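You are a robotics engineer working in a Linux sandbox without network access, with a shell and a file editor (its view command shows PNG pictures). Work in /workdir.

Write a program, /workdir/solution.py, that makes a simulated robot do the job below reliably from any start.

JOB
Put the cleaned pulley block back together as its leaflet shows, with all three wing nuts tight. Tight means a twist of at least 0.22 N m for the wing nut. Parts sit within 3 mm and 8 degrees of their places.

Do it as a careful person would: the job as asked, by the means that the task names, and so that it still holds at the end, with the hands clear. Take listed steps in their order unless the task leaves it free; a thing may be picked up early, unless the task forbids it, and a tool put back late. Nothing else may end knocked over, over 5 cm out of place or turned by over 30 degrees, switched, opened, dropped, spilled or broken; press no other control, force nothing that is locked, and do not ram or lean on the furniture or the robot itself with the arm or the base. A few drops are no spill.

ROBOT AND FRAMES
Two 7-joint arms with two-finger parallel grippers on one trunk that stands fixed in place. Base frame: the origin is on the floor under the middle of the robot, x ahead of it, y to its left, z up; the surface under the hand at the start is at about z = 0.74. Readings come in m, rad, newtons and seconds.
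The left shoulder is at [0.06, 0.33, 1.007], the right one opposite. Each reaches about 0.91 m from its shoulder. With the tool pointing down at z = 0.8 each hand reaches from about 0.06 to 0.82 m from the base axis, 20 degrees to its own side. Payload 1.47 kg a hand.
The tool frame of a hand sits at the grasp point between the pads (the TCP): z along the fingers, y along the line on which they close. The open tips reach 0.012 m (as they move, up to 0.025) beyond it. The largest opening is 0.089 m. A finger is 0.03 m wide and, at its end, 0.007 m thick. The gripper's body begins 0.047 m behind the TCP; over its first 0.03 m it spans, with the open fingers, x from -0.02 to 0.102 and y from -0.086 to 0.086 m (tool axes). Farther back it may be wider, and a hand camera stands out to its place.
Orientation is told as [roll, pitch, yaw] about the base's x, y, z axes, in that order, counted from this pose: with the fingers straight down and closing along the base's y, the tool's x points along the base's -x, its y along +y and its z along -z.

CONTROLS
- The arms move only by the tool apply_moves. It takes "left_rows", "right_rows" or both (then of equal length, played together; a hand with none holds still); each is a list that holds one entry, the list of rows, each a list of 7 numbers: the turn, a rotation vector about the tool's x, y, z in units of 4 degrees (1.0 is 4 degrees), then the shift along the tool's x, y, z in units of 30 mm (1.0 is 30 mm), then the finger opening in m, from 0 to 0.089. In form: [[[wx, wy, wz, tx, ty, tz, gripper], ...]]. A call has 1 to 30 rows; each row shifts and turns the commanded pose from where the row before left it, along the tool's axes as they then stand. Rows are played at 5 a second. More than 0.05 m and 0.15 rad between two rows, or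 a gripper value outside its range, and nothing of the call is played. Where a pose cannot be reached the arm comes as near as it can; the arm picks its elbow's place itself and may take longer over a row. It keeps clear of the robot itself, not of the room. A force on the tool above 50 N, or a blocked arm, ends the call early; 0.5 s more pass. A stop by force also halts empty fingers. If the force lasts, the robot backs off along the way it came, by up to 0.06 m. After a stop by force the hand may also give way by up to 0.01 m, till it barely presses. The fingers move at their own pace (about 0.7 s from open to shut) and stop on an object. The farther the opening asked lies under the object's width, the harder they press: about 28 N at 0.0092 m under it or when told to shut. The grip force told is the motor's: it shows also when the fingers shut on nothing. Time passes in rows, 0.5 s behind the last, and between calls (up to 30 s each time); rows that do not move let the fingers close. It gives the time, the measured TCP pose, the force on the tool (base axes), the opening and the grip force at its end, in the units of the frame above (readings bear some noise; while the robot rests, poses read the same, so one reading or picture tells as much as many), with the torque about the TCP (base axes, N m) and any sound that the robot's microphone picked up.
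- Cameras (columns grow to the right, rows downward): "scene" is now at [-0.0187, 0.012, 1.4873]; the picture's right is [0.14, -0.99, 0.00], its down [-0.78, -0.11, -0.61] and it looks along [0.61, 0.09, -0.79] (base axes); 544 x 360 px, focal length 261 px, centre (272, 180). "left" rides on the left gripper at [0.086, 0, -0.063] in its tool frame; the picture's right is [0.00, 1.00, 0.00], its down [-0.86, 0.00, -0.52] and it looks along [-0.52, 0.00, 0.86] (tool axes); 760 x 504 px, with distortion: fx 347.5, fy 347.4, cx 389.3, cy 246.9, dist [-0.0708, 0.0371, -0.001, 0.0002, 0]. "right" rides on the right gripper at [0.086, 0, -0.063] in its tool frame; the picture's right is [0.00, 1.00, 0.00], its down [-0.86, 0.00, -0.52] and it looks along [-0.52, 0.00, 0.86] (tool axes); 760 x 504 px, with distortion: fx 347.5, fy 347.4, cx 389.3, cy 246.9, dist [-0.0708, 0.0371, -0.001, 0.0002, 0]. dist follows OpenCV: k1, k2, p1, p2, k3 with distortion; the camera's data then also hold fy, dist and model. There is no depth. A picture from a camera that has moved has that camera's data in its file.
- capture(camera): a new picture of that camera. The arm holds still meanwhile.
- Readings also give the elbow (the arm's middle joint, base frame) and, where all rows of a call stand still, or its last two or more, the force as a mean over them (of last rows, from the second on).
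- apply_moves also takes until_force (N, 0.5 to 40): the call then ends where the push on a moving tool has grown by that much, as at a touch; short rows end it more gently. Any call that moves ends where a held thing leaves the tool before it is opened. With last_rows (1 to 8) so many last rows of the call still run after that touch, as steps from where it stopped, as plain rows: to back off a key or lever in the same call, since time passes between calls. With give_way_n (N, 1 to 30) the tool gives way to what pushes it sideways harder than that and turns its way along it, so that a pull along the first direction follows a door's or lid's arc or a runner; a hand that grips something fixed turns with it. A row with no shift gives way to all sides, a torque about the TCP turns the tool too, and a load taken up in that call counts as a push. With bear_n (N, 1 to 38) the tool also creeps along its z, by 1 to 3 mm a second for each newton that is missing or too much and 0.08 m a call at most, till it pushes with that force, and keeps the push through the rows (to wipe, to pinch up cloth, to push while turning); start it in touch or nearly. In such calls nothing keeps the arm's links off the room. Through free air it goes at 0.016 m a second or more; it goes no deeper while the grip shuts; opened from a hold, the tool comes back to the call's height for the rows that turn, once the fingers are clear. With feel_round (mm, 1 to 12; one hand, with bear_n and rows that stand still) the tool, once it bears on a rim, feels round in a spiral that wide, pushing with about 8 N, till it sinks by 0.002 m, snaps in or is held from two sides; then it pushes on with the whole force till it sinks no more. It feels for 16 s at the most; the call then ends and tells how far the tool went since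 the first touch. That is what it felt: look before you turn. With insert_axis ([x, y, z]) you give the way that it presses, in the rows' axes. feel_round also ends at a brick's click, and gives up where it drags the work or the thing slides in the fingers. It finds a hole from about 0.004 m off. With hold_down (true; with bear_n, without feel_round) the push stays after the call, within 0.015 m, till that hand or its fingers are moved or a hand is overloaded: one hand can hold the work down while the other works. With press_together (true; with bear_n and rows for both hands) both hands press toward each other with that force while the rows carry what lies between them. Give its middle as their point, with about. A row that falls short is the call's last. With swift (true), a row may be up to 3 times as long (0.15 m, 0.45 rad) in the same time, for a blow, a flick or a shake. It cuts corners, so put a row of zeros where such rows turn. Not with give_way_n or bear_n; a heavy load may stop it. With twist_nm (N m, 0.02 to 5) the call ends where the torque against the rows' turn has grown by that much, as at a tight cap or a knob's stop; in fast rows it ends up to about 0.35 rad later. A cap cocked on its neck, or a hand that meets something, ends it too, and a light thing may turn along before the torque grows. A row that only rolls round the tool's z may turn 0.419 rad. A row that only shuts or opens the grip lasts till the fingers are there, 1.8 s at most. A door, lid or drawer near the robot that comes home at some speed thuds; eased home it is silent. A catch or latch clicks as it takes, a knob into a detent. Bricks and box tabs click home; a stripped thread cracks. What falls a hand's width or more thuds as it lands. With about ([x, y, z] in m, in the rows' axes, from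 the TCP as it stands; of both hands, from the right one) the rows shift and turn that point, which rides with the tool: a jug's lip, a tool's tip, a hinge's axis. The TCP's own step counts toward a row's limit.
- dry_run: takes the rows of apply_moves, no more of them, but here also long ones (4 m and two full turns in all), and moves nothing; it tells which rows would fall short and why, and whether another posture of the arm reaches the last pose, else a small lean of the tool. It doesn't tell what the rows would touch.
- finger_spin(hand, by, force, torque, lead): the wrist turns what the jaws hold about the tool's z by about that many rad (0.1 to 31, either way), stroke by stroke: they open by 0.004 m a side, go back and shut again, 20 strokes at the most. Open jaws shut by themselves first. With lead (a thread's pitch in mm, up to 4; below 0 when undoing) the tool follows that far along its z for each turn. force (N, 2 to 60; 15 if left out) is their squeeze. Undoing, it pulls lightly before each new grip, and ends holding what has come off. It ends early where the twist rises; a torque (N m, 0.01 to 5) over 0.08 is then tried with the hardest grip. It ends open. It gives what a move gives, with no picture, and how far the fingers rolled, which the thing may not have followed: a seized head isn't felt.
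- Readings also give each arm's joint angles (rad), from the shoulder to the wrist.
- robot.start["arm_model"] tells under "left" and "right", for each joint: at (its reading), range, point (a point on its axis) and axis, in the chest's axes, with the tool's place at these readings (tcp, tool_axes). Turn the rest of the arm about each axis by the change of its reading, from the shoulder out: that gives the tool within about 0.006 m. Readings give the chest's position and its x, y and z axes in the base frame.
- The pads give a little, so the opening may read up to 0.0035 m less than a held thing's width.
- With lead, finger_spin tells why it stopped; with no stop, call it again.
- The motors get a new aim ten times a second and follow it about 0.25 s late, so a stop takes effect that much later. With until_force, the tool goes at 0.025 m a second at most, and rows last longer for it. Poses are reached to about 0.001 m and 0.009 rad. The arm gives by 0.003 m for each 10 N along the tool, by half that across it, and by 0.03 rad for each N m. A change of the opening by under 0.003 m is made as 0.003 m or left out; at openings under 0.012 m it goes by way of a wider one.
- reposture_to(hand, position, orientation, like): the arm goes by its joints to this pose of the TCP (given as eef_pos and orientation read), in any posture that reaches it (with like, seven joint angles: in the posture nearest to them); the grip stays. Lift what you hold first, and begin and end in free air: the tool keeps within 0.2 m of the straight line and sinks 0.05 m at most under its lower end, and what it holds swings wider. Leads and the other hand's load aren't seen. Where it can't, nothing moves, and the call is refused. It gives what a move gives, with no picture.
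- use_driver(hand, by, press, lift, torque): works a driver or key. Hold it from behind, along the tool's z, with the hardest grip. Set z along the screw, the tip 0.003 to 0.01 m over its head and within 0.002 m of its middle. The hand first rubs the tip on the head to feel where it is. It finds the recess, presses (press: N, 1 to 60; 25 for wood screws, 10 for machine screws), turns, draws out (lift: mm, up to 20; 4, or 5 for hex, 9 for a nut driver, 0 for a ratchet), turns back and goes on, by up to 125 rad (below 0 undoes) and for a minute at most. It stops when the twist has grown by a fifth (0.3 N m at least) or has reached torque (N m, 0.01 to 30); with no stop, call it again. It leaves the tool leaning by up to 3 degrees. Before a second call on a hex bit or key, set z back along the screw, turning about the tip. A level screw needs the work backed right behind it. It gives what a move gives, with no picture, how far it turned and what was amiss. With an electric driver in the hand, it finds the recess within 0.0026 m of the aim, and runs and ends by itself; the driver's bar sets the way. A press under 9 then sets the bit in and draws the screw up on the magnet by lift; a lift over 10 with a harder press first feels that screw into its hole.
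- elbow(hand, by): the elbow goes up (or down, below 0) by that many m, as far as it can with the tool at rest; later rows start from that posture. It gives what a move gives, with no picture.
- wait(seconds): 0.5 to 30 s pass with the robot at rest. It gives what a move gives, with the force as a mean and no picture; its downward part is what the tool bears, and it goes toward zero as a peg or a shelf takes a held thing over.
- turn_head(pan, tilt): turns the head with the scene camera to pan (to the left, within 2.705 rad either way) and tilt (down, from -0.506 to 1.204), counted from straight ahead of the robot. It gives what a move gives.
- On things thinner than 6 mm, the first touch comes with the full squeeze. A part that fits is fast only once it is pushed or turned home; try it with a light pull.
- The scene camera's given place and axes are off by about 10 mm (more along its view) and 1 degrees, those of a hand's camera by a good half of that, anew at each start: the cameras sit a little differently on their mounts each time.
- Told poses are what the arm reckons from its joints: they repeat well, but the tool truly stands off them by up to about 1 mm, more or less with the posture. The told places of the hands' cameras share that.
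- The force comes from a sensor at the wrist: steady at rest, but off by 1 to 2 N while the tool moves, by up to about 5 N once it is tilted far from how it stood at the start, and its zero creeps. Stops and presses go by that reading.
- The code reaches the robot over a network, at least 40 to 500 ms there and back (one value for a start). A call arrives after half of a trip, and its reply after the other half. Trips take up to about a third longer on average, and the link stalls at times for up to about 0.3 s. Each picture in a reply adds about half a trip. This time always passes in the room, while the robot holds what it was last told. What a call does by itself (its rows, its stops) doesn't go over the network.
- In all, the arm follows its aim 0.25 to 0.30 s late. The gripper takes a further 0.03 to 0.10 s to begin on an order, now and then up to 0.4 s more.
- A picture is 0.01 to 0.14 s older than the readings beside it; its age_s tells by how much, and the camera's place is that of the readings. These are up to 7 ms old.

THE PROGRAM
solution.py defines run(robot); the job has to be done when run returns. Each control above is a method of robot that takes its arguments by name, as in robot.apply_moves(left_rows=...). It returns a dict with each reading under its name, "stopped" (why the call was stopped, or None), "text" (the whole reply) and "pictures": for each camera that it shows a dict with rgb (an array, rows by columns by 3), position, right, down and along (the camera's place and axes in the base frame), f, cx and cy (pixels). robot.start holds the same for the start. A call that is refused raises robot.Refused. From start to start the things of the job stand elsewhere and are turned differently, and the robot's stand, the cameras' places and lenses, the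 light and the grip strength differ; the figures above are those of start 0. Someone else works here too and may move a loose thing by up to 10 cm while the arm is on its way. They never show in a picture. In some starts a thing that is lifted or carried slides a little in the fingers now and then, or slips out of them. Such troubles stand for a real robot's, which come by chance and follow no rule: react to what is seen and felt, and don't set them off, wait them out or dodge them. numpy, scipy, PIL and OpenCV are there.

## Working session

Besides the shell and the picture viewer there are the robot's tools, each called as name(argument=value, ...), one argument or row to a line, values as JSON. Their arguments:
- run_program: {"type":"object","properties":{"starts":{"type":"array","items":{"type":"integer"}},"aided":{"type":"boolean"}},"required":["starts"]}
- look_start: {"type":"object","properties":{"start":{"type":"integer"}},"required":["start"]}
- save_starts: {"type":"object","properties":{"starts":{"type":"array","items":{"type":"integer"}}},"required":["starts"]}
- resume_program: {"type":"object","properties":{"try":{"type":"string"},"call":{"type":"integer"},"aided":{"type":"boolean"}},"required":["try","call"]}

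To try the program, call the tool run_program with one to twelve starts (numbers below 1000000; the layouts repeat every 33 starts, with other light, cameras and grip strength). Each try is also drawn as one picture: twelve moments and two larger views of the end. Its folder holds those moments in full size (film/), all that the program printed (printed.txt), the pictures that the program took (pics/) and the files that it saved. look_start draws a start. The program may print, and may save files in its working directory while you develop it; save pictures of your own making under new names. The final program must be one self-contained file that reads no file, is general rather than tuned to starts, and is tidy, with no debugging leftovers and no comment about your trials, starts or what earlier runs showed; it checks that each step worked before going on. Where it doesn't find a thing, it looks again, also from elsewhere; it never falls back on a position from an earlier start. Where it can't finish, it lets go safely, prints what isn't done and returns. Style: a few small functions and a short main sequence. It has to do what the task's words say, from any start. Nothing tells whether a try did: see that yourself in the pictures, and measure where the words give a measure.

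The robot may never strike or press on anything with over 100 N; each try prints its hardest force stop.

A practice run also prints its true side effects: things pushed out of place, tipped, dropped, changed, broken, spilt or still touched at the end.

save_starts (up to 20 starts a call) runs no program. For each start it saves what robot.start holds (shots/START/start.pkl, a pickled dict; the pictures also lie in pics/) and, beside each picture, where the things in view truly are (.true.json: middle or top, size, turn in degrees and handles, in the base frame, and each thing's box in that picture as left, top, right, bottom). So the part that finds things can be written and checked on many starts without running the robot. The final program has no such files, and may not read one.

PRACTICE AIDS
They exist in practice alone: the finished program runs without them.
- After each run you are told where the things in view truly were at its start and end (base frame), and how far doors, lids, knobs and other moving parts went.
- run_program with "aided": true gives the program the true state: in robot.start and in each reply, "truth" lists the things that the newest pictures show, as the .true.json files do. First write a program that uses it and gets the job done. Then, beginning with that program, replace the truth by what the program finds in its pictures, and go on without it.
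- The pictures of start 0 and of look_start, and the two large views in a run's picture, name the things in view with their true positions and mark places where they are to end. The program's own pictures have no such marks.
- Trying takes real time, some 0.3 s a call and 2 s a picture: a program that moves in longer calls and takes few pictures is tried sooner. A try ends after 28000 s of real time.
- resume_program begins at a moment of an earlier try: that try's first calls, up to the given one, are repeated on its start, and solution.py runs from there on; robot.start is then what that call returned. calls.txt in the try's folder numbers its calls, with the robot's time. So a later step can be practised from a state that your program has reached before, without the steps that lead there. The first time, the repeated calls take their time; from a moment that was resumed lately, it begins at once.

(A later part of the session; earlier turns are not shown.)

run_program(
  starts=[139,178,189,215,216,217,218,221,223,224],
)

```text
start 139: the program ran to its end; ended at 1441 s after 648 calls; force stops 0; side effects: none; picture: runs/033_start139/film.png
truly, at the start (base frame, m): red pinned cheek plate middle [0.584, 0.023, 0.77], turned -93.0 degrees; grooved sheave middle [0.451, 0.014, 0.748], turned 52.0 degrees; brass bush middle [0.525, 0.152, 0.749], turned -93.0 degrees; tall black spacer middle [0.571, 0.346, 0.749], turned 176.0 degrees; short silver collar middle [0.372, -0.191, 0.746], turned 16.0 degrees; grooved sheave middle [0.5, -0.122, 0.748], turned -77.0 degrees; brass bush middle [0.587, -0.115, 0.749], turned -1.0 degrees; tall black spacer middle [0.655, 0.274, 0.749], turned 158.0 degrees; short silver collar middle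 [0.448, -0.207, 0.746], turned -39.0 degrees; yellow hook middle [0.556, 0.237, 0.748], turned -77.0 degrees; grey middle plate middle [0.731, -0.231, 0.756], turned -89.0 degrees; red cover plate middle [0.821, -0.216, 0.756], turned -89.0 degrees; wide washer middle [0.699, 0.09, 0.756], turned -99.0 degrees; wide washer middle [0.69, 0.036, 0.756], turned -99.0 degrees; wide washer middle [0.682, -0.019, 0.756], turned -99.0 degrees; wing nut middle [0.7, 0.15, 0.749], turned -92.0 degrees
truly, at the end (base frame, m): red pinned cheek plate middle [0.354, -0.015, 0.77], turned -137.0 degrees; yellow hook middle [0.418, 0.046, 0.765], turned -135.0 degrees; grey middle plate middle [0.331, -0.036, 0.765], turned -137.0 degrees; red cover plate middle [0.353, -0.015, 0.787], turned -137.0 degrees; wide washer middle [0.313, -0.052, 0.791], turned -57.0 degrees; wide washer middle [0.393, 0.023, 0.791], turned 147.0 degrees; wide washer middle [0.354, -0.014, 0.791], turned -62.0 degrees; wing nut middle [0.313, -0.052, 0.801], turned 129.0 degrees; wing nut middle [0.354, -0.015, 0.801], turned -141.0 degrees; wing nut middle [0.394, 0.023, 0.801], turned -149.0 degrees; rusty size seventeen socket middle [0.515, -0.42, 0.754], turned -90.0 degrees; rusty size twenty-four socket middle [0.515, -0.485, 0.758], turned -90.0 degrees; rusty size fourteen socket middle [0.515, -0.55, 0.753], turned -90.0 degrees; rusty size nineteen socket middle [0.58, -0.42, 0.755], turned -90.0 degrees; rusty size twelve socket middle [0.58, -0.485, 0.752], turned -90.0 degrees; rusty size twenty-two socket middle [0.58, -0.55, 0.756], turned -90.0 degrees
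The pulley block is together and its three wing nuts are tight.

start 178: the program ran to its end; ended at 2843 s after 1116 calls; force stops 1, the hardest at 50 N; side effects: none; picture: runs/033_start178/film.png
truly, at the start (base frame, m): red pinned cheek plate middle [0.439, 0.006, 0.77], turned 1.0 degrees; grooved sheave middle [0.472, 0.295, 0.748], turned -48.0 degrees; brass bush middle [0.647, 0.213, 0.749], turned -158.0 degrees; tall black spacer middle [0.545, 0.012, 0.749], turned -48.0 degrees; short silver collar middle [0.587, -0.075, 0.746], turned -73.0 degrees; grooved sheave middle [0.561, 0.172, 0.748], turned 41.0 degrees; brass bush middle [0.666, 0.154, 0.749], turned -94.0 degrees; tall black spacer middle [0.718, 0.289, 0.749], turned 134.0 degrees; short silver collar middle [0.668, -0.049, 0.746], turned 171.0 degrees; yellow hook middle [0.763, -0.102, 0.748], turned 5.0 degrees; grey middle plate middle [0.679, -0.26, 0.756], turned -90.0 degrees; red cover plate middle [0.769, -0.248, 0.756], turned -90.0 degrees; wide washer middle [0.737, 0.123, 0.756], turned -95.0 degrees; wide washer middle [0.732, 0.069, 0.756], turned -95.0 degrees; wide washer middle [0.726, 0.014, 0.756], turned -95.0 degrees; wing nut middle [0.634, 0.081, 0.749], turned -152.0 degrees
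truly, at the end (base frame, m): red pinned cheek plate middle [0.444, 0.01, 0.77], turned -7.0 degrees; grooved sheave middle [0.472, 0.295, 0.748], turned -48.0 degrees; brass bush middle [0.647, 0.213, 0.749], turned -158.0 degrees; tall black spacer middle [0.545, 0.012, 0.749], turned -48.0 degrees; short silver collar middle [0.587, -0.075, 0.746], turned -73.0 degrees; grooved sheave middle [0.561, 0.172, 0.748], turned 41.0 degrees; brass bush middle [0.666, 0.154, 0.749], turned -94.0 degrees; short silver collar middle [0.668, -0.049, 0.746], turned 171.0 degrees; yellow hook middle [0.763, -0.102, 0.748], turned 5.0 degrees; grey middle plate middle [0.679, -0.26, 0.756], turned -90.0 degrees; red cover plate middle [0.769, -0.248, 0.756], turned -90.0 degrees; wing nut middle [0.499, 0.08, 0.749], turned -73.0 degrees; wing nut middle [0.558, -0.131, 0.749], turned 101.0 degrees; rusty size seventeen socket middle [0.565, -0.42, 0.754], turned -90.0 degrees; rusty size twenty-four socket middle [0.565, -0.485, 0.758], turned -90.0 degrees; rusty size fourteen socket middle [0.565, -0.55, 0.753], turned -90.0 degrees
Stopped: no cheek plate is to be seen. Not done: set up the cheek plate; put on the collar; put on the spacer; put on the bush; put on the sheave; put on the hook; put on the middle plate; put on the collar; put on the spacer; put on the bush; put on the sheave; put on the cover plate; put on the washer; put on the washer; put on the washer; start the wing nut on the hook pin; tighten the wing nut on the hook pin; start the wing nut on the middle pin; tighten the wing nut on the middle pin; start the wing nut on the tie pin; tighten the wing nut on the tie pin; retighten the wing nut on the hook pin; retighten the wing nut on the middle pin; retighten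 the wing nut on the tie pin.

start 189: the program ran to its end; ended at 1225 s after 565 calls; force stops 0; side effects: none; picture: runs/033_start189/film.png
truly, at the start (base frame, m): red pinned cheek plate middle [0.61, 0.079, 0.77], turned -93.0 degrees; grooved sheave middle [0.519, 0.115, 0.748], turned 138.0 degrees; brass bush middle [0.735, 0.431, 0.749], turned 26.0 degrees; tall black spacer middle [0.562, -0.054, 0.749], turned -47.0 degrees; short silver collar middle [0.852, -0.106, 0.746], turned 171.0 degrees; grooved sheave middle [0.465, 0.326, 0.748], turned 3.0 degrees; brass bush middle [0.742, 0.238, 0.749], turned 19.0 degrees; tall black spacer middle [0.746, 0.14, 0.749], turned 56.0 degrees; short silver collar middle [0.719, -0.056, 0.746], turned 62.0 degrees; yellow hook middle [0.646, 0.22, 0.748], turned 10.0 degrees; grey middle plate middle [0.677, -0.182, 0.756], turned -98.0 degrees; red cover plate middle [0.768, -0.181, 0.756], turned -98.0 degrees; wide washer middle [0.697, 0.145, 0.756], turned -87.0 degrees; wide washer middle [0.699, 0.09, 0.756], turned -87.0 degrees; wide washer middle [0.702, 0.035, 0.756], turned -87.0 degrees; wing nut middle [0.434, 0.16, 0.749], turned 9.0 degrees
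truly, at the end (base frame, m): red pinned cheek plate middle [0.454, 0.013, 0.77], turned -38.0 degrees; yellow hook middle [0.384, 0.067, 0.765], turned -36.0 degrees; grey middle plate middle [0.479, -0.006, 0.765], turned -38.0 degrees; red cover plate middle [0.454, 0.012, 0.787], turned 142.0 degrees; wide washer middle [0.411, 0.047, 0.791], turned 41.0 degrees; wide washer middle [0.454, 0.013, 0.791], turned 38.0 degrees; wide washer middle [0.497, -0.02, 0.791], turned -116.0 degrees; wing nut middle [0.497, -0.021, 0.801], turned 140.0 degrees; wing nut middle [0.41, 0.047, 0.801], turned -145.0 degrees; wing nut middle [0.454, 0.013, 0.801], turned -153.0 degrees; rusty size twenty-four socket middle [0.515, -0.435, 0.758], turned -90.0 degrees; rusty size fourteen socket middle [0.515, -0.5, 0.753], turned -90.0 degrees; rusty size seventeen socket middle [0.515, -0.37, 0.754], turned -90.0 degrees; rusty size twelve socket middle [0.58, -0.435, 0.752], turned -90.0 degrees; rusty size twenty-two socket middle [0.58, -0.5, 0.756], turned -90.0 degrees; rusty size nineteen socket middle [0.58, -0.37, 0.755], turned -90.0 degrees
The pulley block is together and its three wing nuts are tight.

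start 215: the program ran to its end; ended at 1112 s after 550 calls; force stops 0; side effects: none; picture: runs/033_start215/film.png
truly, at the start (base frame, m): red pinned cheek plate middle [0.509, -0.025, 0.77], turned 77.0 degrees; grooved sheave middle [0.502, 0.275, 0.748], turned -99.0 degrees; brass bush middle [0.614, 0.155, 0.749], turned 141.0 degrees; tall black spacer middle [0.585, 0.202, 0.749], turned 167.0 degrees; short silver collar middle [0.503, 0.096, 0.746], turned 56.0 degrees; grooved sheave middle [0.412, 0.303, 0.748], turned -121.0 degrees; brass bush middle [0.652, 0.101, 0.749], turned -169.0 degrees; tall black spacer middle [0.553, 0.164, 0.749], turned -66.0 degrees; short silver collar middle [0.431, -0.262, 0.746], turned -26.0 degrees; yellow hook middle [0.576, 0.391, 0.748], turned 104.0 degrees; grey middle plate middle [0.633, -0.222, 0.756], turned -114.0 degrees; red cover plate middle [0.721, -0.248, 0.756], turned -114.0 degrees; wide washer middle [0.619, 0.043, 0.756], turned -100.0 degrees; wide washer middle [0.609, -0.011, 0.756], turned -100.0 degrees; wide washer middle [0.6, -0.065, 0.756], turned -100.0 degrees; wing nut middle [0.386, 0.096, 0.749], turned 91.0 degrees
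truly, at the end (base frame, m): red pinned cheek plate middle [0.452, 0.016, 0.77], turned -49.0 degrees; yellow hook middle [0.51, -0.051, 0.765], turned 133.0 degrees; grey middle plate middle [0.432, 0.039, 0.765], turned 131.0 degrees; red cover plate middle [0.452, 0.016, 0.787], turned 131.0 degrees; wide washer middle [0.488, -0.026, 0.791], turned -129.0 degrees; wide washer middle [0.452, 0.016, 0.791], turned -151.0 degrees; wide washer middle [0.417, 0.058, 0.791], turned -153.0 degrees; wing nut middle [0.452, 0.016, 0.801], turned -66.0 degrees; wing nut middle [0.416, 0.057, 0.801], turned 32.0 degrees; wing nut middle [0.489, -0.026, 0.801], turned -52.0 degrees; rusty size twenty-four socket middle [0.515, -0.435, 0.758], turned -90.0 degrees; rusty size fourteen socket middle [0.515, -0.5, 0.753], turned -90.0 degrees; rusty size seventeen socket middle [0.515, -0.37, 0.754], turned -90.0 degrees; rusty size twelve socket middle [0.58, -0.435, 0.752], turned -90.0 degrees; rusty size twenty-two socket middle [0.58, -0.5, 0.756], turned -90.0 degrees; rusty size nineteen socket middle [0.58, -0.37, 0.755], turned -90.0 degrees
The pulley block is together and its three wing nuts are tight.

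start 216: the program ran to its end; ended at 1226 s after 607 calls; force stops 0; side effects: none; picture: runs/033_start216/film.png
truly, at the start (base frame, m): red pinned cheek plate middle [0.421, -0.105, 0.77], turned 99.0 degrees; grooved sheave middle [0.44, 0.038, 0.748], turned -85.0 degrees; brass bush middle [0.531, 0.032, 0.749], turned 92.0 degrees; tall black spacer middle [0.407, 0.182, 0.749], turned 175.0 degrees; short silver collar middle [0.598, -0.093, 0.746], turned 21.0 degrees; grooved sheave middle [0.599, 0.243, 0.748], turned 130.0 degrees; brass bush middle [0.595, -0.035, 0.749], turned 72.0 degrees; tall black spacer middle [0.383, 0.062, 0.749], turned 60.0 degrees; short silver collar middle [0.674, 0.142, 0.746], turned 68.0 degrees; yellow hook middle [0.584, 0.089, 0.748], turned 171.0 degrees; grey middle plate middle [0.687, -0.259, 0.756], turned -113.0 degrees; red cover plate middle [0.775, -0.282, 0.756], turned -113.0 degrees; wide washer middle [0.689, 0.029, 0.756], turned -88.0 degrees; wide washer middle [0.69, -0.026, 0.756], turned -88.0 degrees; wide washer middle [0.692, -0.081, 0.756], turned -88.0 degrees; wing nut middle [0.552, -0.367, 0.749], turned -131.0 degrees
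truly, at the end (base frame, m): red pinned cheek plate middle [0.457, -0.052, 0.77], turned -61.0 degrees; grooved sheave middle [0.457, -0.051, 0.753], turned -103.0 degrees; yellow hook middle [0.415, 0.025, 0.765], turned -60.0 degrees; grey middle plate middle [0.473, -0.079, 0.765], turned -61.0 degrees; red cover plate middle [0.458, -0.052, 0.787], turned 119.0 degrees; wide washer middle [0.457, -0.052, 0.791], turned 15.0 degrees; wide washer middle [0.43, -0.004, 0.791], turned 46.0 degrees; rusty size seventeen socket middle [0.515, -0.47, 0.754], turned -90.0 degrees; rusty size twenty-four socket middle [0.515, -0.535, 0.758], turned -90.0 degrees; rusty size nineteen socket middle [0.58, -0.47, 0.755], turned -90.0 degrees; rusty size fourteen socket middle [0.515, -0.6, 0.753], turned -90.0 degrees; rusty size twelve socket middle [0.58, -0.535, 0.752], turned -90.0 degrees; red banana plug middle [0.385, 0.616, 0.747], turned 176.0 degrees; red banana plug middle [0.352, 0.608, 0.747], turned 176.0 degrees; black banana plug middle [0.319, 0.611, 0.747], turned 176.0 degrees; red banana plug middle [0.286, 0.606, 0.747], turned 176.0 degrees
The pulley block is together and its three wing nuts are tight.

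start 217: the program ran to its end; ended at 1276 s after 576 calls; force stops 0; side effects: none; picture: runs/033_start217/film.png
truly, at the start (base frame, m): red pinned cheek plate middle [0.353, 0.053, 0.77], turned 113.0 degrees; grooved sheave middle [0.594, 0.081, 0.748], turned 139.0 degrees; brass bush middle [0.518, 0.04, 0.749], turned 22.0 degrees; tall black spacer middle [0.503, 0.417, 0.749], turned 168.0 degrees; short silver collar middle [0.458, -0.202, 0.746], turned -129.0 degrees; grooved sheave middle [0.549, 0.497, 0.748], turned 22.0 degrees; brass bush middle [0.751, 0.144, 0.749], turned -106.0 degrees; tall black spacer middle [0.457, 0.358, 0.749], turned 154.0 degrees; short silver collar middle [0.489, -0.104, 0.746], turned 30.0 degrees; yellow hook middle [0.733, 0.41, 0.748], turned 87.0 degrees; grey middle plate middle [0.635, -0.146, 0.756], turned -100.0 degrees; red cover plate middle [0.726, -0.148, 0.756], turned -100.0 degrees; wide washer middle [0.587, 0.291, 0.756], turned -100.0 degrees; wide washer middle [0.577, 0.237, 0.756], turned -100.0 degrees; wide washer middle [0.568, 0.183, 0.756], turned -100.0 degrees; wing nut middle [0.672, -0.009, 0.749], turned -145.0 degrees
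truly, at the end (base frame, m): red pinned cheek plate middle [0.432, 0.022, 0.77], turned 43.0 degrees; yellow hook middle [0.497, 0.082, 0.765], turned -136.0 degrees; grey middle plate middle [0.409, 0.0, 0.765], turned -137.0 degrees; red cover plate middle [0.432, 0.021, 0.787], turned -137.0 degrees; wide washer middle [0.392, -0.016, 0.791], turned 134.0 degrees; wide washer middle [0.432, 0.022, 0.791], turned 133.0 degrees; wide washer middle [0.472, 0.059, 0.791], turned 147.0 degrees; wing nut middle [0.472, 0.059, 0.801], turned 34.0 degrees; wing nut middle [0.392, -0.016, 0.801], turned 124.0 degrees; wing nut middle [0.432, 0.022, 0.801], turned 25.0 degrees; rusty size fourteen socket middle [0.515, -0.45, 0.753], turned -90.0 degrees; rusty size twenty-four socket middle [0.515, -0.385, 0.758], turned -90.0 degrees; rusty size seventeen socket middle [0.515, -0.32, 0.754], turned -90.0 degrees; rusty size twenty-two socket middle [0.58, -0.45, 0.756], turned -90.0 degrees; rusty size twelve socket middle [0.58, -0.385, 0.752], turned -90.0 degrees; rusty size nineteen socket middle [0.58, -0.32, 0.755], turned -90.0 degrees
The pulley block is together and its three wing nuts are tight.

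start 218: the program ran to its end; ended at 1270 s after 596 calls; force stops 0; side effects: none; picture: runs/033_start218/film.png
truly, at the start (base frame, m): red pinned cheek plate middle [0.361, 0.092, 0.77], turned 178.0 degrees; grooved sheave middle [0.424, 0.208, 0.748], turned -167.0 degrees; brass bush middle [0.494, 0.204, 0.749], turned -144.0 degrees; tall black spacer middle [0.69, 0.104, 0.749], turned 9.0 degrees; short silver collar middle [0.496, 0.091, 0.746], turned -104.0 degrees; grooved sheave middle [0.543, 0.321, 0.748], turned -178.0 degrees; brass bush middle [0.373, 0.32, 0.749], turned 56.0 degrees; tall black spacer middle [0.62, 0.133, 0.749], turned -102.0 degrees; short silver collar middle [0.681, 0.023, 0.746], turned -50.0 degrees; yellow hook middle [0.724, 0.397, 0.748], turned 75.0 degrees; grey middle plate middle [0.683, -0.207, 0.756], turned -92.0 degrees; red cover plate middle [0.774, -0.198, 0.756], turned -92.0 degrees; wide washer middle [0.583, 0.076, 0.756], turned -99.0 degrees; wide washer middle [0.574, 0.021, 0.756], turned -99.0 degrees; wide washer middle [0.566, -0.033, 0.756], turned -99.0 degrees; wing nut middle [0.449, -0.074, 0.749], turned -28.0 degrees
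truly, at the end (base frame, m): red pinned cheek plate middle [0.432, 0.024, 0.77], turned 142.0 degrees; yellow hook middle [0.363, 0.079, 0.765], turned -36.0 degrees; grey middle plate middle [0.456, 0.005, 0.765], turned -39.0 degrees; red cover plate middle [0.432, 0.024, 0.787], turned 141.0 degrees; wide washer middle [0.474, -0.01, 0.791], turned -115.0 degrees; wide washer middle [0.389, 0.058, 0.791], turned -115.0 degrees; wide washer middle [0.432, 0.024, 0.791], turned -143.0 degrees; wing nut middle [0.432, 0.024, 0.801], turned -160.0 degrees; wing nut middle [0.475, -0.01, 0.801], turned -133.0 degrees; wing nut middle [0.389, 0.058, 0.801], turned 34.0 degrees; rusty size twenty-four socket middle [0.515, -0.435, 0.758], turned -90.0 degrees; rusty size fourteen socket middle [0.515, -0.5, 0.753], turned -90.0 degrees; rusty size seventeen socket middle [0.515, -0.37, 0.754], turned -90.0 degrees; rusty size twelve socket middle [0.58, -0.435, 0.752], turned -90.0 degrees; rusty size twenty-two socket middle [0.58, -0.5, 0.756], turned -90.0 degrees; rusty size nineteen socket middle [0.58, -0.37, 0.755], turned -90.0 degrees
The pulley block is together and its three wing nuts are tight.

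start 221: the program ran to its end; ended at 1274 s after 577 calls; force stops 0; side effects: none; picture: runs/033_start221/film.png
truly, at the start (base frame, m): red pinned cheek plate middle [0.481, 0.124, 0.77], turned 172.0 degrees; grooved sheave middle [0.643, 0.464, 0.748], turned -95.0 degrees; brass bush middle [0.519, 0.226, 0.749], turned 14.0 degrees; tall black spacer middle [0.63, 0.295, 0.749], turned 84.0 degrees; short silver collar middle [0.586, -0.173, 0.746], turned -117.0 degrees; grooved sheave middle [0.457, 0.27, 0.748], turned -11.0 degrees; brass bush middle [0.554, 0.044, 0.749], turned 89.0 degrees; tall black spacer middle [0.329, 0.278, 0.749], turned 18.0 degrees; short silver collar middle [0.545, -0.109, 0.746], turned -7.0 degrees; yellow hook middle [0.694, 0.374, 0.748], turned 174.0 degrees; grey middle plate middle [0.707, -0.182, 0.756], turned -111.0 degrees; red cover plate middle [0.795, -0.203, 0.756], turned -111.0 degrees; wide washer middle [0.717, 0.065, 0.756], turned -92.0 degrees; wide washer middle [0.716, 0.011, 0.756], turned -92.0 degrees; wide washer middle [0.714, -0.044, 0.756], turned -92.0 degrees; wing nut middle [0.355, -0.065, 0.749], turned 173.0 degrees
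truly, at the end (base frame, m): red pinned cheek plate middle [0.437, 0.005, 0.77], turned 51.0 degrees; yellow hook middle [0.493, 0.073, 0.765], turned -128.0 degrees; grey middle plate middle [0.418, -0.02, 0.765], turned -129.0 degrees; red cover plate middle [0.437, 0.005, 0.787], turned -129.0 degrees; wide washer middle [0.403, -0.038, 0.791], turned -56.0 degrees; wide washer middle [0.437, 0.004, 0.791], turned 155.0 degrees; wide washer middle [0.472, 0.047, 0.791], turned 155.0 degrees; wing nut middle [0.403, -0.038, 0.801], turned 22.0 degrees; wing nut middle [0.472, 0.048, 0.801], turned 135.0 degrees; wing nut middle [0.437, 0.005, 0.801], turned 113.0 degrees; rusty size twenty-four socket middle [0.515, -0.435, 0.758], turned -90.0 degrees; rusty size fourteen socket middle [0.515, -0.5, 0.753], turned -90.0 degrees; rusty size seventeen socket middle [0.515, -0.37, 0.754], turned -90.0 degrees; rusty size twelve socket middle [0.58, -0.435, 0.752], turned -90.0 degrees; rusty size twenty-two socket middle [0.58, -0.5, 0.756], turned -90.0 degrees; rusty size nineteen socket middle [0.58, -0.37, 0.755], turned -90.0 degrees
The pulley block is together and its three wing nuts are tight.

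start 223: the program ran to its end; ended at 1282 s after 564 calls; force stops 0; side effects: none; picture: runs/033_start223/film.png
truly, at the start (base frame, m): red pinned cheek plate middle [0.532, 0.109, 0.77], turned 2.0 degrees; grooved sheave middle [0.559, 0.345, 0.748], turned 101.0 degrees; brass bush middle [0.545, 0.229, 0.749], turned 173.0 degrees; tall black spacer middle [0.553, -0.021, 0.749], turned 97.0 degrees; short silver collar middle [0.47, 0.008, 0.746], turned -144.0 degrees; grooved sheave middle [0.742, 0.381, 0.748], turned -153.0 degrees; brass bush middle [0.647, 0.282, 0.749], turned -18.0 degrees; tall black spacer middle [0.765, 0.265, 0.749], turned 111.0 degrees; short silver collar middle [0.807, -0.16, 0.746], turned -152.0 degrees; yellow hook middle [0.748, 0.52, 0.748], turned 70.0 degrees; grey middle plate middle [0.585, -0.123, 0.756], turned -88.0 degrees; red cover plate middle [0.674, -0.107, 0.756], turned -88.0 degrees; wide washer middle [0.739, 0.208, 0.756], turned -91.0 degrees; wide washer middle [0.738, 0.153, 0.756], turned -91.0 degrees; wide washer middle [0.737, 0.098, 0.756], turned -91.0 degrees; wing nut middle [0.649, 0.147, 0.749], turned -39.0 degrees
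truly, at the end (base frame, m): red pinned cheek plate middle [0.426, -0.011, 0.77], turned -135.0 degrees; yellow hook middle [0.489, 0.05, 0.765], turned -135.0 degrees; grey middle plate middle [0.404, -0.033, 0.765], turned -135.0 degrees; red cover plate middle [0.426, -0.011, 0.787], turned -136.0 degrees; wide washer middle [0.464, 0.027, 0.791], turned 146.0 degrees; wide washer middle [0.425, -0.011, 0.791], turned 146.0 degrees; wide washer middle [0.386, -0.049, 0.791], turned 150.0 degrees; wing nut middle [0.465, 0.028, 0.801], turned 128.0 degrees; wing nut middle [0.387, -0.05, 0.801], turned -68.0 degrees; wing nut middle [0.426, -0.011, 0.801], turned -61.0 degrees; rusty size fourteen socket middle [0.565, -0.45, 0.753], turned -90.0 degrees; rusty size twenty-four socket middle [0.565, -0.385, 0.758], turned -90.0 degrees; rusty size seventeen socket middle [0.565, -0.32, 0.754], turned -90.0 degrees; rusty size twenty-two socket middle [0.63, -0.45, 0.756], turned -90.0 degrees; rusty size twelve socket middle [0.63, -0.385, 0.752], turned -90.0 degrees; rusty size nineteen socket middle [0.63, -0.32, 0.755], turned -90.0 degrees
The pulley block is together and its three wing nuts are tight.

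start 224: the program ran to its end; ended at 1597 s after 642 calls; force stops 0; side effects: none; picture: runs/033_start224/film.png
truly, at the start (base frame, m): red pinned cheek plate middle [0.517, 0.136, 0.77], turned 49.0 degrees; grooved sheave middle [0.637, 0.317, 0.748], turned -125.0 degrees; brass bush middle [0.695, 0.122, 0.749], turned 139.0 degrees; tall black spacer middle [0.541, -0.038, 0.749], turned -103.0 degrees; short silver collar middle [0.587, -0.24, 0.746], turned 9.0 degrees; grooved sheave middle [0.495, 0.312, 0.748], turned 29.0 degrees; brass bush middle [0.679, 0.24, 0.749], turned 129.0 degrees; tall black spacer middle [0.692, 0.03, 0.749], turned -150.0 degrees; short silver collar middle [0.825, -0.083, 0.746], turned -19.0 degrees; yellow hook middle [0.523, 0.398, 0.748], turned -178.0 degrees; grey middle plate middle [0.667, -0.216, 0.756], turned -87.0 degrees; red cover plate middle [0.756, -0.199, 0.756], turned -87.0 degrees; wide washer middle [0.644, 0.175, 0.756], turned -88.0 degrees; wide washer middle [0.646, 0.12, 0.756], turned -88.0 degrees; wide washer middle [0.647, 0.065, 0.756], turned -88.0 degrees; wing nut middle [0.366, -0.138, 0.749], turned -168.0 degrees
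truly, at the end (base frame, m): red pinned cheek plate middle [0.439, 0.005, 0.77], turned -88.0 degrees; grooved sheave middle [0.439, 0.005, 0.753], turned 147.0 degrees; short silver collar middle [0.436, 0.06, 0.751], turned 83.0 degrees; grooved sheave middle [0.495, 0.312, 0.748], turned 29.0 degrees; brass bush middle [0.679, 0.24, 0.749], turned 129.0 degrees; yellow hook middle [0.436, 0.093, 0.764], turned -87.0 degrees; grey middle plate middle [0.44, -0.027, 0.765], turned -87.0 degrees; red cover plate middle [0.756, -0.199, 0.756], turned -87.0 degrees; wing nut middle [0.366, -0.138, 0.749], turned -168.0 degrees; rusty size twenty-four socket middle [0.515, -0.435, 0.758], turned -90.0 degrees; rusty size fourteen socket middle [0.515, -0.5, 0.753], turned -90.0 degrees; rusty size seventeen socket middle [0.515, -0.37, 0.754], turned -90.0 degrees; rusty size twelve socket middle [0.58, -0.435, 0.752], turned -90.0 degrees; rusty size twenty-two socket middle [0.58, -0.5, 0.756], turned -90.0 degrees; rusty size nineteen socket middle [0.58, -0.37, 0.755], turned -90.0 degrees; long grey tube middle [0.66, -0.52, 0.762], turned -90.0 degrees
Stopped: no hand reaches the collar. Not done: put on the collar; put on the spacer; put on the bush; put on the sheave; put on the cover plate; put on the washer; put on the washer; put on the washer; start the wing nut on the hook pin; tighten the wing nut on the hook pin; start the wing nut on the middle pin; tighten the wing nut on the middle pin; start the wing nut on the tie pin; tighten the wing nut on the tie pin; retighten the wing nut on the hook pin; retighten the wing nut on the middle pin; retighten the wing nut on the tie pin.
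```

```bash
cd /workdir && ls runs | tail -15; cat lg; ./lg 033_start178 | head -60 | cut -c1-400
```

```text
031_start161
031_start163
031_start174
031_start178
031_start189
033_start139
033_start178
033_start189
033_start215
033_start216
033_start217
033_start218
033_start221
033_start223
033_start224
#!/bin/bash
grep -v '^\[[0-9]*\]    ' /workdir/runs/$1*/log.txt
[22] survey [('collar', 664.0, -43.0, 0.98), ('washer', 726.0, 69.0, 0.96), ('wing nut', 505.0, 81.0, 0.84), ('wing nut', 633.0, 82.0, 0.84), ('bush', 663.0, 159.0, 0.91), ('bush', 646.0, 215.0, 0.85), ('washer', 730.0, 129.0, 0.97), ('sheave', 554.0, 175.0, 0.94), ('sheave', 470.0, 292.0, 0.9), ('spacer', 711.0, 296.0, 0.94), ('spacer', 540.0, 14.0, 0.95), ('cheek plate', 437.0, 7.0, 0.9), ('hook
[22] STATE survey  t 45.6
[25] locate cheek plate False 0.74 0.76 0.31 [442.34   2.19 740.    -2.  ] False
[27] locate cheek plate False 0.74 0.75 0.26 [441.71   7.37 740.     2.82] False
[27] search cheek plate [437.23   7.45 740.  ] None 0
[29] locate cheek plate False 0.74 0.74 0.39 [439.54   5.58 740.     0.51] False
[29] search cheek plate [480.  40. 740.] None 0
[31] locate cheek plate False 0.74 0.38 0.78 [436.83   5.43 740.     0.63] False
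[31] search cheek plate [320.  40. 740.] None 0
[38] locate cheek plate False 0.74 0.22 0.26 [490.93  -6.03 740.   -32.87] False
[38] search cheek plate [ 480. -120.  740.] None 1
[41] locate cheek plate False 0.74 0.75 0.28 [442.77   2.28 740.    -2.22] False
[43] locate cheek plate False 0.74 0.75 0.37 [437.59   7.4  740.     0.61] False
[43] search cheek plate [441.04   8.82 740.  ] None 0
[45] locate cheek plate False 0.74 0.75 0.29 [445.15   5.8  740.    -2.26] False
[45] search cheek plate [480.  40. 740.] None 0
[47] locate cheek plate False 0.74 0.39 0.78 [436.37   5.62 740.     0.69] False
[47] search cheek plate [320.  40. 740.] None 0
[51] locate cheek plate False 0.74 0.22 0.27 [492.09  -6.46 740.   -32.97] False
[51] search cheek plate [ 480. -120.  740.] None 1
[57] locate cheek plate False 0.74 0.75 0.3 [443.03   2.37 740.    -2.08] False
[62] locate cheek plate False 0.74 0.75 0.37 [437.7    7.52 740.     0.59] False
[62] search cheek plate [439.33   8.85 740.  ] None 0
[64] locate cheek plate False 0.74 0.75 0.27 [445.56   5.65 740.    -2.38] False
[64] search cheek plate [480.  40. 740.] None 0
[66] locate cheek plate False 0.74 0.39 0.77 [436.64   5.3  740.     0.53] False
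[66] search cheek plate [320.  40. 740.] None 0
[70] locate cheek plate False 0.74 0.21 0.27 [490.44  -5.8  740.   -32.9 ] False
[70] search cheek plate [ 480. -120.  740.] None 1
[73] locate cheek plate False 0.74 0.75 0.26 [443.18   2.39 740.    -2.21] False
[75] locate cheek plate False 0.74 0.75 0.39 [438.     7.3  740.     0.75] False
[75] search cheek plate [441.06   8.81 740.  ] None 0
[77] locate cheek plate False 0.74 0.75 0.37 [439.9    5.42 740.     0.42] False
[77] search cheek plate [480.  40. 740.] None 0
[79] locate cheek plate False 0.74 0.4 0.77 [436.69   5.41 740.     0.41] False
[79] search cheek plate [320.  40. 740.] None 0
[83] locate cheek plate False 0.74 0.23 0.32 [488.37  -5.43 740.   -32.98] False
[83] search cheek plate [ 480. -120.  740.] None 1
[89] locate cheek plate False 0.74 0.75 0.29 [442.99   2.23 740.    -2.08] False
[94] locate cheek plate False 0.74 0.75 0.38 [437.64   7.39 740.     0.66] False
[94] search cheek plate [441.05   8.81 740.  ] None 0
[96] locate cheek plate False 0.74 0.74 0.38 [439.63   5.54 740.     0.51] False
[96] search cheek plate [480.  40. 740.] None 0
[98] locate cheek plate False 0.74 0.38 0.78 [436.74   5.35 740.     0.56] False
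[98] search cheek plate [320.  40. 740.] None 0
[102] locate cheek plate False 0.74 0.22 0.31 [488.3   -5.32 740.   -32.96] False
[102] search cheek plate [ 480. -120.  740.] None 1
[105] locate cheek plate False 0.74 0.74 0.32 [443.15   2.21 740.    -2.19] False
[107] locate cheek plate False 0.74 0.76 0.37 [437.3    7.51 740.     0.55] False
[107] search cheek plate [439.34   8.84 740.  ] None 0
[109] locate cheek plate False 0.74 0.74 0.37 [439.7    5.47 740.     0.41] False
[109] search cheek plate [480.  40. 740.] None 0
[111] locate cheek plate False 0.74 0.38 0.78 [436.86   5.47 740.     0.68] False
[111] search cheek plate [320.  40. 740.] None 0
[115] locate cheek plate False 0.74 0.22 0.26 [491.47  -6.06 740.   -32.89] False
[115] search cheek plate [ 480. -120.  740.] None 1
[115] TROUBLE no cheek plate is to be seen
[122] locate cheek plate False 0.74 0.74 0.27 [442.92   6.5  740.     3.05] False
[127] locate cheek plate False 0.74 0.75 0.37 [437.62   3.45 740.     0.35] False
[127] search cheek plate [439.31   8.84 740.  ] None 0
```

```bash
cd /workdir && ./lg 033_start224 | tail -70 | cut -c1-200
```

```text
[581] search collar [ 480. -280.  740.] None 0
[583] locate collar False 0.74 0.16 0.0 [ 427.8 -295.4  740.     0. ] False
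[583] locate collar True 0.74 0.1 0.0 [ 419.4  -273.7   740.     55.75] True
[583] search collar [ 320. -280.  740.] None 0
[585] locate collar False 0.74 0.23 0.19 [ 704.39 -222.97  740.      0.  ] False
[585] locate collar True 0.74 0.23 0.0 [ 816.7  -215.96  740.     93.18] True
[585] search collar [ 640. -280.  740.] None 0
[587] locate collar False 0.74 0.38 0.37 [842.35 -64.61 740.     0.  ] False
[587] locate collar True 0.74 0.47 0.37 [877.52 -71.18 740.    61.11] True
[587] search collar [800.  40. 740.] None 0
[591] locate collar False 0.74 0.16 0.0 [538.3 308.9 740.    0. ] False
[591] locate collar True 0.74 0.13 0.0 [500.1  371.1  740.    90.76] True
[591] search collar [480. 360. 740.] None 0
[594] locate collar False 0.74 0.99 1.0 [835.79 -64.48 740.     0.  ] True
[594] locate collar True 0.74 0.56 0.34 [834.18 -65.78 740.   198.13] True
[594] search collar [ 800. -120.  740.] [835.79 -64.48 740.     0.  ] 1
[596] locate collar False 0.74 0.99 0.99 [835.87 -64.26 740.     0.  ] True
[596] locate collar True 0.74 0.55 0.34 [835.25 -63.22 740.   113.81] True
[596] TROUBLE no hand reaches the collar
[598] locate collar False 0.74 0.19 0.0 [544.  -75.9 740.    0. ] False
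[598] locate collar True 0.74 0.09 0.0 [470.   69.4 740.   76.3] True
[598] search collar [440.   0. 740.] None 0
[600] locate collar False 0.74 0.18 0.0 [533.3  -8.4 740.    0. ] False
[600] locate collar True 0.74 0.11 0.0 [478.   107.9  740.    94.57] True
[600] search collar [480.  40. 740.] None 0
[602] locate collar False 0.74 0.14 0.0 [301.9 -32.6 740.    0. ] False
[602] locate collar True 0.74 0.2 0.0 [231.4    8.7  740.     3.81] True
[602] search collar [320.  40. 740.] None 0
[604] locate collar False 0.74 0.17 0.0 [ 415.1 -126.1  740.     0. ] False
[604] locate collar True 0.74 0.1 0.0 [ 496.8 -230.2  740.    76.3] True
[604] search collar [ 480. -120.  740.] None 0
[606] locate collar False 0.74 0.15 0.0 [ 407.5 -117.8  740.     0. ] False
[606] locate collar True 0.74 0.12 0.0 [ 330.2  -161.    740.     93.81] True
[606] search collar [ 320. -120.  740.] None 0
[610] locate collar False 0.74 0.23 0.0 [640.7   29.39 740.     0.  ] False
[610] locate collar True 0.74 0.21 0.17 [642.93 357.47 740.    84.8 ] True
[610] search collar [640.  40. 740.] None 0
[612] locate collar False 0.74 0.19 0.0 [538.3 286.9 740.    0. ] False
[612] locate collar True 0.74 0.1 0.0 [563.9 105.9 740.  103.7] True
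[612] search collar [480. 200. 740.] None 0
[615] locate collar False 0.74 0.24 0.0 [ 699.12 -152.37  740.      0.  ] False
[615] locate collar True 0.74 0.19 0.59 [ 729.42 -217.75  740.     93.17] True
[615] search collar [ 640. -120.  740.] None 0
[619] locate collar False 0.74 0.19 0.0 [244.1 297.8 740.    0. ] False
[619] locate collar True 0.74 0.11 0.0 [325.5  199.1  740.    59.56] True
[619] search collar [320. 200. 740.] None 0
[621] locate collar False 0.74 0.22 0.0 [646.84 208.44 740.     0.  ] False
[621] locate collar True 0.74 0.16 0.0 [669.4  109.2  740.    67.93] True
[621] search collar [640. 200. 740.] None 0
[624] locate collar False 0.74 0.31 0.22 [ 586.96 -375.66  740.      0.  ] True
[624] locate collar True 0.74 0.45 0.55 [ 591.12 -380.58  740.    -57.19] True
[624] search collar [ 480. -280.  740.] None 0
[626] locate collar False 0.74 0.14 0.0 [ 428.3 -280.6  740.     0. ] False
[626] locate collar True 0.74 0.06 0.0 [ 418.2  -279.2   740.    112.07] True
[626] search collar [ 320. -280.  740.] None 0
[628] locate collar False 0.74 0.21 0.32 [ 689.98 -222.1   740.      0.  ] False
[628] locate collar True 0.74 0.3 0.76 [ 689.24 -224.3   740.     94.38] True
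[628] search collar [ 640. -280.  740.] None 0
[630] locate collar False 0.74 0.36 0.37 [841.76 -64.47 740.     0.  ] False
[630] locate collar True 0.74 0.5 0.34 [879.81 -71.28 740.    36.  ] True
[630] search collar [800.  40. 740.] None 0
[633] locate collar False 0.74 0.16 0.0 [560.3 299.  740.    0. ] False
[633] locate collar True 0.74 0.3 0.0 [503.7  366.7  740.    -8.37] True
[633] search collar [480. 360. 740.] None 0
[639] locate collar False 0.74 0.99 0.99 [835.71 -64.36 740.     0.  ] True
[639] locate collar True 0.74 0.52 0.27 [833.86 -65.39 740.   197.72] True
[639] search collar [ 800. -120.  740.] [835.71 -64.36 740.     0.  ] 1
[641] locate collar False 0.74 0.99 0.99 [835.9  -64.35 740.     0.  ] True
[641] locate collar True 0.74 0.57 0.32 [835.22 -64.63 740.    27.18] True
[641] TROUBLE no hand reaches the collar
```

```bash
cd /workdir && ./lg 033_start178 | grep -v -e locate -e search | cut -c1-250 | head -40; grep -n -i -e 'force' runs/033_start178/calls.txt | head -5; grep -n -i 'stop' runs/033_start178/log.txt | head
```

```text
[22] survey [('collar', 664.0, -43.0, 0.98), ('washer', 726.0, 69.0, 0.96), ('wing nut', 505.0, 81.0, 0.84), ('wing nut', 633.0, 82.0, 0.84), ('bush', 663.0, 159.0, 0.91), ('bush', 646.0, 215.0, 0.85), ('washer', 730.0, 129.0, 0.97), ('sheave', 554.0
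[22] STATE survey  t 45.6
[115] TROUBLE no cheek plate is to be seen
[172] hover cheek plate False left 0.0 180.0 0.72 [0.   1.72 0.   2.15]
[174] gripped 0.012 [-0.06  0.29  0.42 -0.03  0.  ]
[175] TROUBLE the left arm has not got where it was sent
[178] put down cheek plate False [440.28 -19.15 735.8  -38.85]
[266] TROUBLE no cheek plate is to be seen
[349] TROUBLE no cheek plate is to be seen
[445] TROUBLE no cheek plate is to be seen
[536] TROUBLE no cheek plate is to be seen
[632] TROUBLE no cheek plate is to be seen
[729] TROUBLE no cheek plate is to be seen
[827] TROUBLE no cheek plate is to be seen
[923] TROUBLE no cheek plate is to be seen
[1019] TROUBLE no cheek plate is to be seen
[1115] TROUBLE no cheek plate is to be seen
262:[175]     apply l 22  [0.4449, 0.0018, 0.8254] [0.1, 0.0, 173.7] F [0.1, 0.0, 0.0] M [0.02, 0.02, 0.01] w 0.012 0.1 q [0.86, 0.31, -0.16, 2.08, 0.08, 0.75, 0.54] t 441.5 stopped in row 7 (left hand): the force on the tool passed its limit at 50 
```

```bash
cd /workdir && ./lg 033_start224 | grep -v -e locate -e search | cut -c1-200 | sed -n '1,200p' | grep -n -i -e collar -e TROU -e survey | cut -c1-600; cat lib.py; cat shw.py; cat rng
```

```text
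1:[25] survey [('cheek plate', 515.0, 130.0, 0.89), ('spacer', 539.0, -45.0, 0.95), ('washer', 646.0, 58.0, 0.97), ('washer', 645.0, 113.0, 0.95), ('bush', 694.0, 117.0, 0.91), ('bush', 678.0, 234.0, 0.
2:[25] STATE survey  t 49.5
10:[83] hover collar False right 0.0 165.0 0.99 [0.6 0.  0.  0. ]
12:[88] seat collar 4.5 True [ 0.98  1.21 55.3   0.29 -0.29] [0.3 0.6 0.2]
13:[89] seat collar 9 True [ 1.18  1.11 55.1   0.29 -0.29] [0.3 0.8 0.4]
16:[95] on collar 0.82 [0.  0.6 0.  0. ]
17:[95] STATE fit collar 1 5 t 204.4
52:[184] hover collar False right 55.0 119.99999999999999 0.99 [-0.6  0.   0.   0. ]
54:[187] TROUBLE the right arm has not got where it was sent
55:[195] TROUBLE no hand reaches the collar
56:[243] TROUBLE no hand reaches the collar
57:[285] TROUBLE no hand reaches the collar
58:[330] TROUBLE no hand reaches the collar
59:[374] TROUBLE no hand reaches the collar
60:[419] TROUBLE no hand reaches the collar
61:[461] TROUBLE no hand reaches the collar
62:[509] TROUBLE no hand reaches the collar
63:[551] TROUBLE no hand reaches the collar
64:[596] TROUBLE no hand reaches the collar
65:[641] TROUBLE no hand reaches the collar
"""dev loader"""
import glob,pickle,json,time,sys,os
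_log=[print]
def LOG(*a): _log[0](*a)
for _f in sorted(glob.glob('/workdir/src/*.py')): exec(compile(open(_f).read(),_f,'exec'))
np.set_printoptions(precision=2,suppress=True,linewidth=200)
NM={'red pinned cheek plate':CHEEK,'grooved sheave':SHEAVE,'brass bush':BUSH,'tall black spacer':SPACER,'short silver collar':COLLAR,'yellow hook':HOOK,'grey middle plate':MIDDLE,'red cover plate':COVER,'wide washer':WASHER,'wing nut':NUT}
def truth_things(s):
    T={}
    for c in('scene','left','right'):
        for t in json.load(open(f'/workdir/shots/{s}/pics/000_{c}.true.json'))['things']: T[(t['name'],*t['centre'])]=t
    out=[]
    for t in T.values():
        k=NM[t['name']];yaw=np.radians(t['yaw']);p=np.r_[t['centre'][:2],k.lies_at,yaw]
        if k is HOOK: p[:3]+=heading(yaw)*0.0335;p[3]=yaw+np.pi
        if k is MIDDLE: p[:3]-=heading(yaw)*0.0315
        if k is WASHER: p[3]=yaw+np.pi/2
        out.append(Thing(k,p,1))
    return out
class Spy:
    def __init__(s,robot):
        s.robot=robot;s.start=robot.start;s.Refused=robot.Refused;s.n=0;s.f=open('log.txt','w');s.pics=open('pics.pkl','wb');s.np=0;s.last=robot.start;_log[0]=s.say
    def say(s,*a): print(f'[{s.n}]',*a,file=s.f,flush=True)
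    def __getattr__(s,name):
        fn=getattr(s.robot,name)
        def call(**kw):
            s.n+=1;r=fn(**kw)
            if name=='capture':
                p=dict(r['pictures'][kw['camera']]);p['png']=cv2.imencode('.png',p.pop('rgb')[...,::-1])[1];p.update(hand=kw['camera'],n=s.n,read={k:v for k,v in s.last.items() if k not in('pictures','truth')},truth=r.get('truth'))
                pickle.dump(p,s.pics);s.pics.flush();s.say('   pic',s.np);s.np+=1
            elif name!='dry_run':
                s.last=r;h='left' if 'left_rows' in kw or kw.get('hand')=='left' else 'right'
                rows=kw.get(h+'_rows');o={k:v for k,v in kw.items() if 'rows' not in k}
                s.say('   ',name[:5],h[0],len(rows[0]) if rows else '',o or '',r[h+'_eef_pos'],np.degrees(r[h+'_orientation']).round(1).tolist(),'F',r[h+'_force'],'M',r[h+'_moment'],'w',r[h+'_grip_width'],r[h+'_grip_force'],'q',np.round(r[h+'_joint angles'],2).tolist(),'t',r['time_s'],(r["stopped"] or "")[:75],*[f'{k}={v}' for k,v in r.items() if 'sound' in k or 'microph' in k or 'heard' in k])
            return r
        return call
def pics(run):
    out=[];f=open((glob.glob(f'/workdir/runs/{run}/pics.pkl')+glob.glob(f'/workdir/runs/{run}*/pics.pkl'))[0],'rb')
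    while True:
        try: p=pickle.load(f)
        except EOFError: return out
        out.append(p)
def rgb(p):
    if 'rgb' not in p: p['rgb']=cv2.imdecode(p['png'],1)[...,::-1].copy()
    return p['rgb']
def sheet(ims,cols,out='/workdir/v/a.png',scale=1):
    ims=[cv2.resize(i,None,fx=scale,fy=scale,interpolation=cv2.INTER_AREA) for i in ims]
    while len(ims)%cols: ims.append(np.zeros_like(ims[0]))
    cv2.imwrite(out,np.vstack([np.hstack(ims[i:i+cols]) for i in range(0,len(ims),cols)])[...,::-1])
def overlay(im,v,kind,pose,size=300,h=30):
    pts,_=kind.rim(turn_z(-pose[3])@(v.eye-pose[:3]));uv=v.project(placed(pts,pose));c=np.round(uv.mean(0)).astype(int)
    h=int(max(h,np.abs(uv-c).max()+8));sc=size/2/h
    im=cv2.warpAffine(im,np.array([[sc,0,-(c[0]-h)*sc],[0,sc,-(c[1]-h)*sc]]),(size,size),flags=cv2.INTER_CUBIC)
    for q in (uv-c+h)*sc: cv2.circle(im,tuple(np.round(q).astype(int)),1,(0,255,0),-1)
    return im
def mm(p): return np.round(np.r_[p[:3]*1e3,np.degrees(p[3:])],2)
class Fake:
    def __init__(s,start): s.start=start
def mkview(p,mount=np.zeros(6),slack=8*MM):
    rgb(p);a=Arm(Fake(p['read']),p['hand']);a.mount=mount;return a.view(p,slack)

class _P(pickle.Pickler):
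    def persistent_id(s,o):
        if isinstance(o,Kind): return ('fallen' if o.fallen else 'kind',[k for k,v in globals().items() if v is o.upright and k.isupper()][0])
        if isinstance(o,Spy): return ('robot',)
def save_state(job,spy,tag=''):
    import zlib,io
    os.makedirs('st',exist_ok=True);f=io.BytesIO();tg=job.bench.tall_gaps;job.bench.tall_gaps=None;c=job.__dict__.pop('carry',None);_P(f).dump(job);job.bench.tall_gaps=tg
    if c: job.carry=c
    open(f'st/{spy.n}.pkl','wb').write(zlib.compress(f.getvalue()));spy.say('STATE',tag,'t',spy.last['time_s'])
def load_state(spy,run,n):
    import zlib,io
    class U(pickle.Unpickler):
        def persistent_load(s,p): return globals()[p[1]] if p[0]=='kind' else FALLEN[globals()[p[1]]] if p[0]=='fallen' else spy
    job=U(io.BytesIO(zlib.decompress(open((glob.glob(f'/workdir/runs/{run}/st/{n}.pkl')+glob.glob(f'/workdir/runs/{run}*/st/{n}.pkl'))[0],'rb').read()))).load()
    B=job.bench;tall=cv2.morphologyEx((~B.bare).astype(np.uint8),cv2.MORPH_OPEN,disc(0.04))>0
    B.tall_gaps=distance_transform_edt(~(tall&(XS>0.4)))*CELL
    if spy: spy.n=n
    job.__dict__.setdefault('may_be_on',False);job.__dict__.setdefault('nuts',{});job.__dict__.setdefault('misses',0);job.robot=spy
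    return job

def inject(arm,spy,poses,k,job=None):
    """dev: opens the jaws from row k of a way, as a slip would"""
    poses=poses[:k+3]
    while len(poses)>30:
        n=len(poses)-20;arm.play(poses[:n]);poses=poses[n:];k-=n
    rows=arm.rows(poses)
    for r in rows[k:]: r[6]=min(arm.hold.width+0.012,0.088)
    arm.read(spy.apply_moves(**{arm.side+'_rows':[rows]}));arm.adopt_reading();arm.grip(0)
    LOG('INJECTED',arm.hold.kind.name,mm(arm.pose))
    raise Trouble('injected')

def truth_of(spy,name):
    return [(t['name'],t['centre'],t.get('tilt')) for t in spy.last.get('truth') or [] if name in t['name']]
def slippery(job,spy,rng,p=0.6,late=0.7,kinds=None):
    """dev: drops parts on the way to the block"""
    carry=job.carry;seen={}
    def wrapped(arm,goal):
        to_block=job.bench.stack and apart(goal,job.bench.block)<0.1 and goal[2]>0.82
        key=len(job.bench.stack)
        if to_block and key not in seen and (kinds is None or arm.hold.kind in kinds):
            seen[key]=1
            if rng.random()<p:
                def follow(poses):
                    del arm.follow
                    d=np.linalg.norm(poses[:,:2]-goal[:2],axis=1)
                    at=rng.uniform(0,0.11) if rng.random()<late else rng.uniform(0.1,max(d[0],0.11))
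                    k=max(min(int(np.argmax(d<at+0.025)),len(poses)-4),2)
                    try: inject(arm,spy,poses,k)
                    finally: save_state(job,spy,'dropped')
                arm.follow=follow
        carry(arm,goal)
    return wrapped

def resumed(spy):
    """dev: the saved state that belongs to the moment at which this try begins"""
    import re
    t=spy.start['time_s']
    if t==0: return None
    for f in sorted(glob.glob('/workdir/runs/*/log.txt'))[::-1]:
        txt=open(f).read()
        for n,tt in re.findall(r'\[(\d+)\] STATE .* t ([\d.]+)',txt):
            if abs(float(tt)-t)<3:
                job=load_state(spy,f.split('/')[-2],int(n))
                if all(np.linalg.norm(a.place-spy.start[a.side+'_eef_pos'])<0.003 for a in job.arms):
                    spy.say('resumed',f,n);return job
    raise Exception('no state')
def flow(job,spy,steps=99,screw=False):
    B=job.bench
    try:
        if not B.stack:
            job.survey();job.persist(job.set_up_block);save_state(job,spy,'block')
        for step in LEAFLET[len(B.stack)-2:][:steps]:
            job.persist(job.fit,*step);save_state(job,spy,step[0].name);steps-=1
        for pin in (HOOK_PIN,MIDDLE_PIN,TIE_PIN):
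            if steps>0 and pin not in job.nuts:
                job.persist(job.start_nut,pin);save_state(job,spy,'nut');steps-=1
            if screw: job.persist(job.screw_down,pin);save_state(job,spy,'tight')
        if screw:
            for pin in (HOOK_PIN,MIDDLE_PIN,TIE_PIN): job.persist(job.screw_down,pin)
            print([(round(n.twist,2),round(n.height*1e3,1)) for n in job.nuts.values()])
        print('done',len(B.stack))
    except Trouble as t:
        print('FAILED',t,len(B.stack));job.let_go()
    for a in job.arms: job.park(a)
from lib import *
ims=[]
for a in sys.argv[1:]:
    run,ns=a.split(':');P={p['n']:p for p in pics(run)}
    for n in ns.split(','):
        n=max(k for k in P if k<=int(n));im=rgb(P[n]).copy();cv2.putText(im,f'{run} {n}',(4,20),0,0.7,(255,0,0),2);ims.append(im)
sheet(ims,min(3,len(ims)) if len(ims)!=4 else 2,scale=0.62 if len(ims)>4 else 0.85)
#!/bin/bash
awk -F'[][]' -v a=$2 -v b=$3 '$2>=a && $2<=b' /workdir/runs/$1/log.txt | grep -v -e '   pic' -e "${4:-locate}" | sed -e 's/ M \[[^]]*\]//' -e 's/    apply//' -e 's/stopped in row \([0-9]*\) ([a-z ]*): /STOP\1 /' -e 's/the force on the tool//' | cut -c1-215; echo
```

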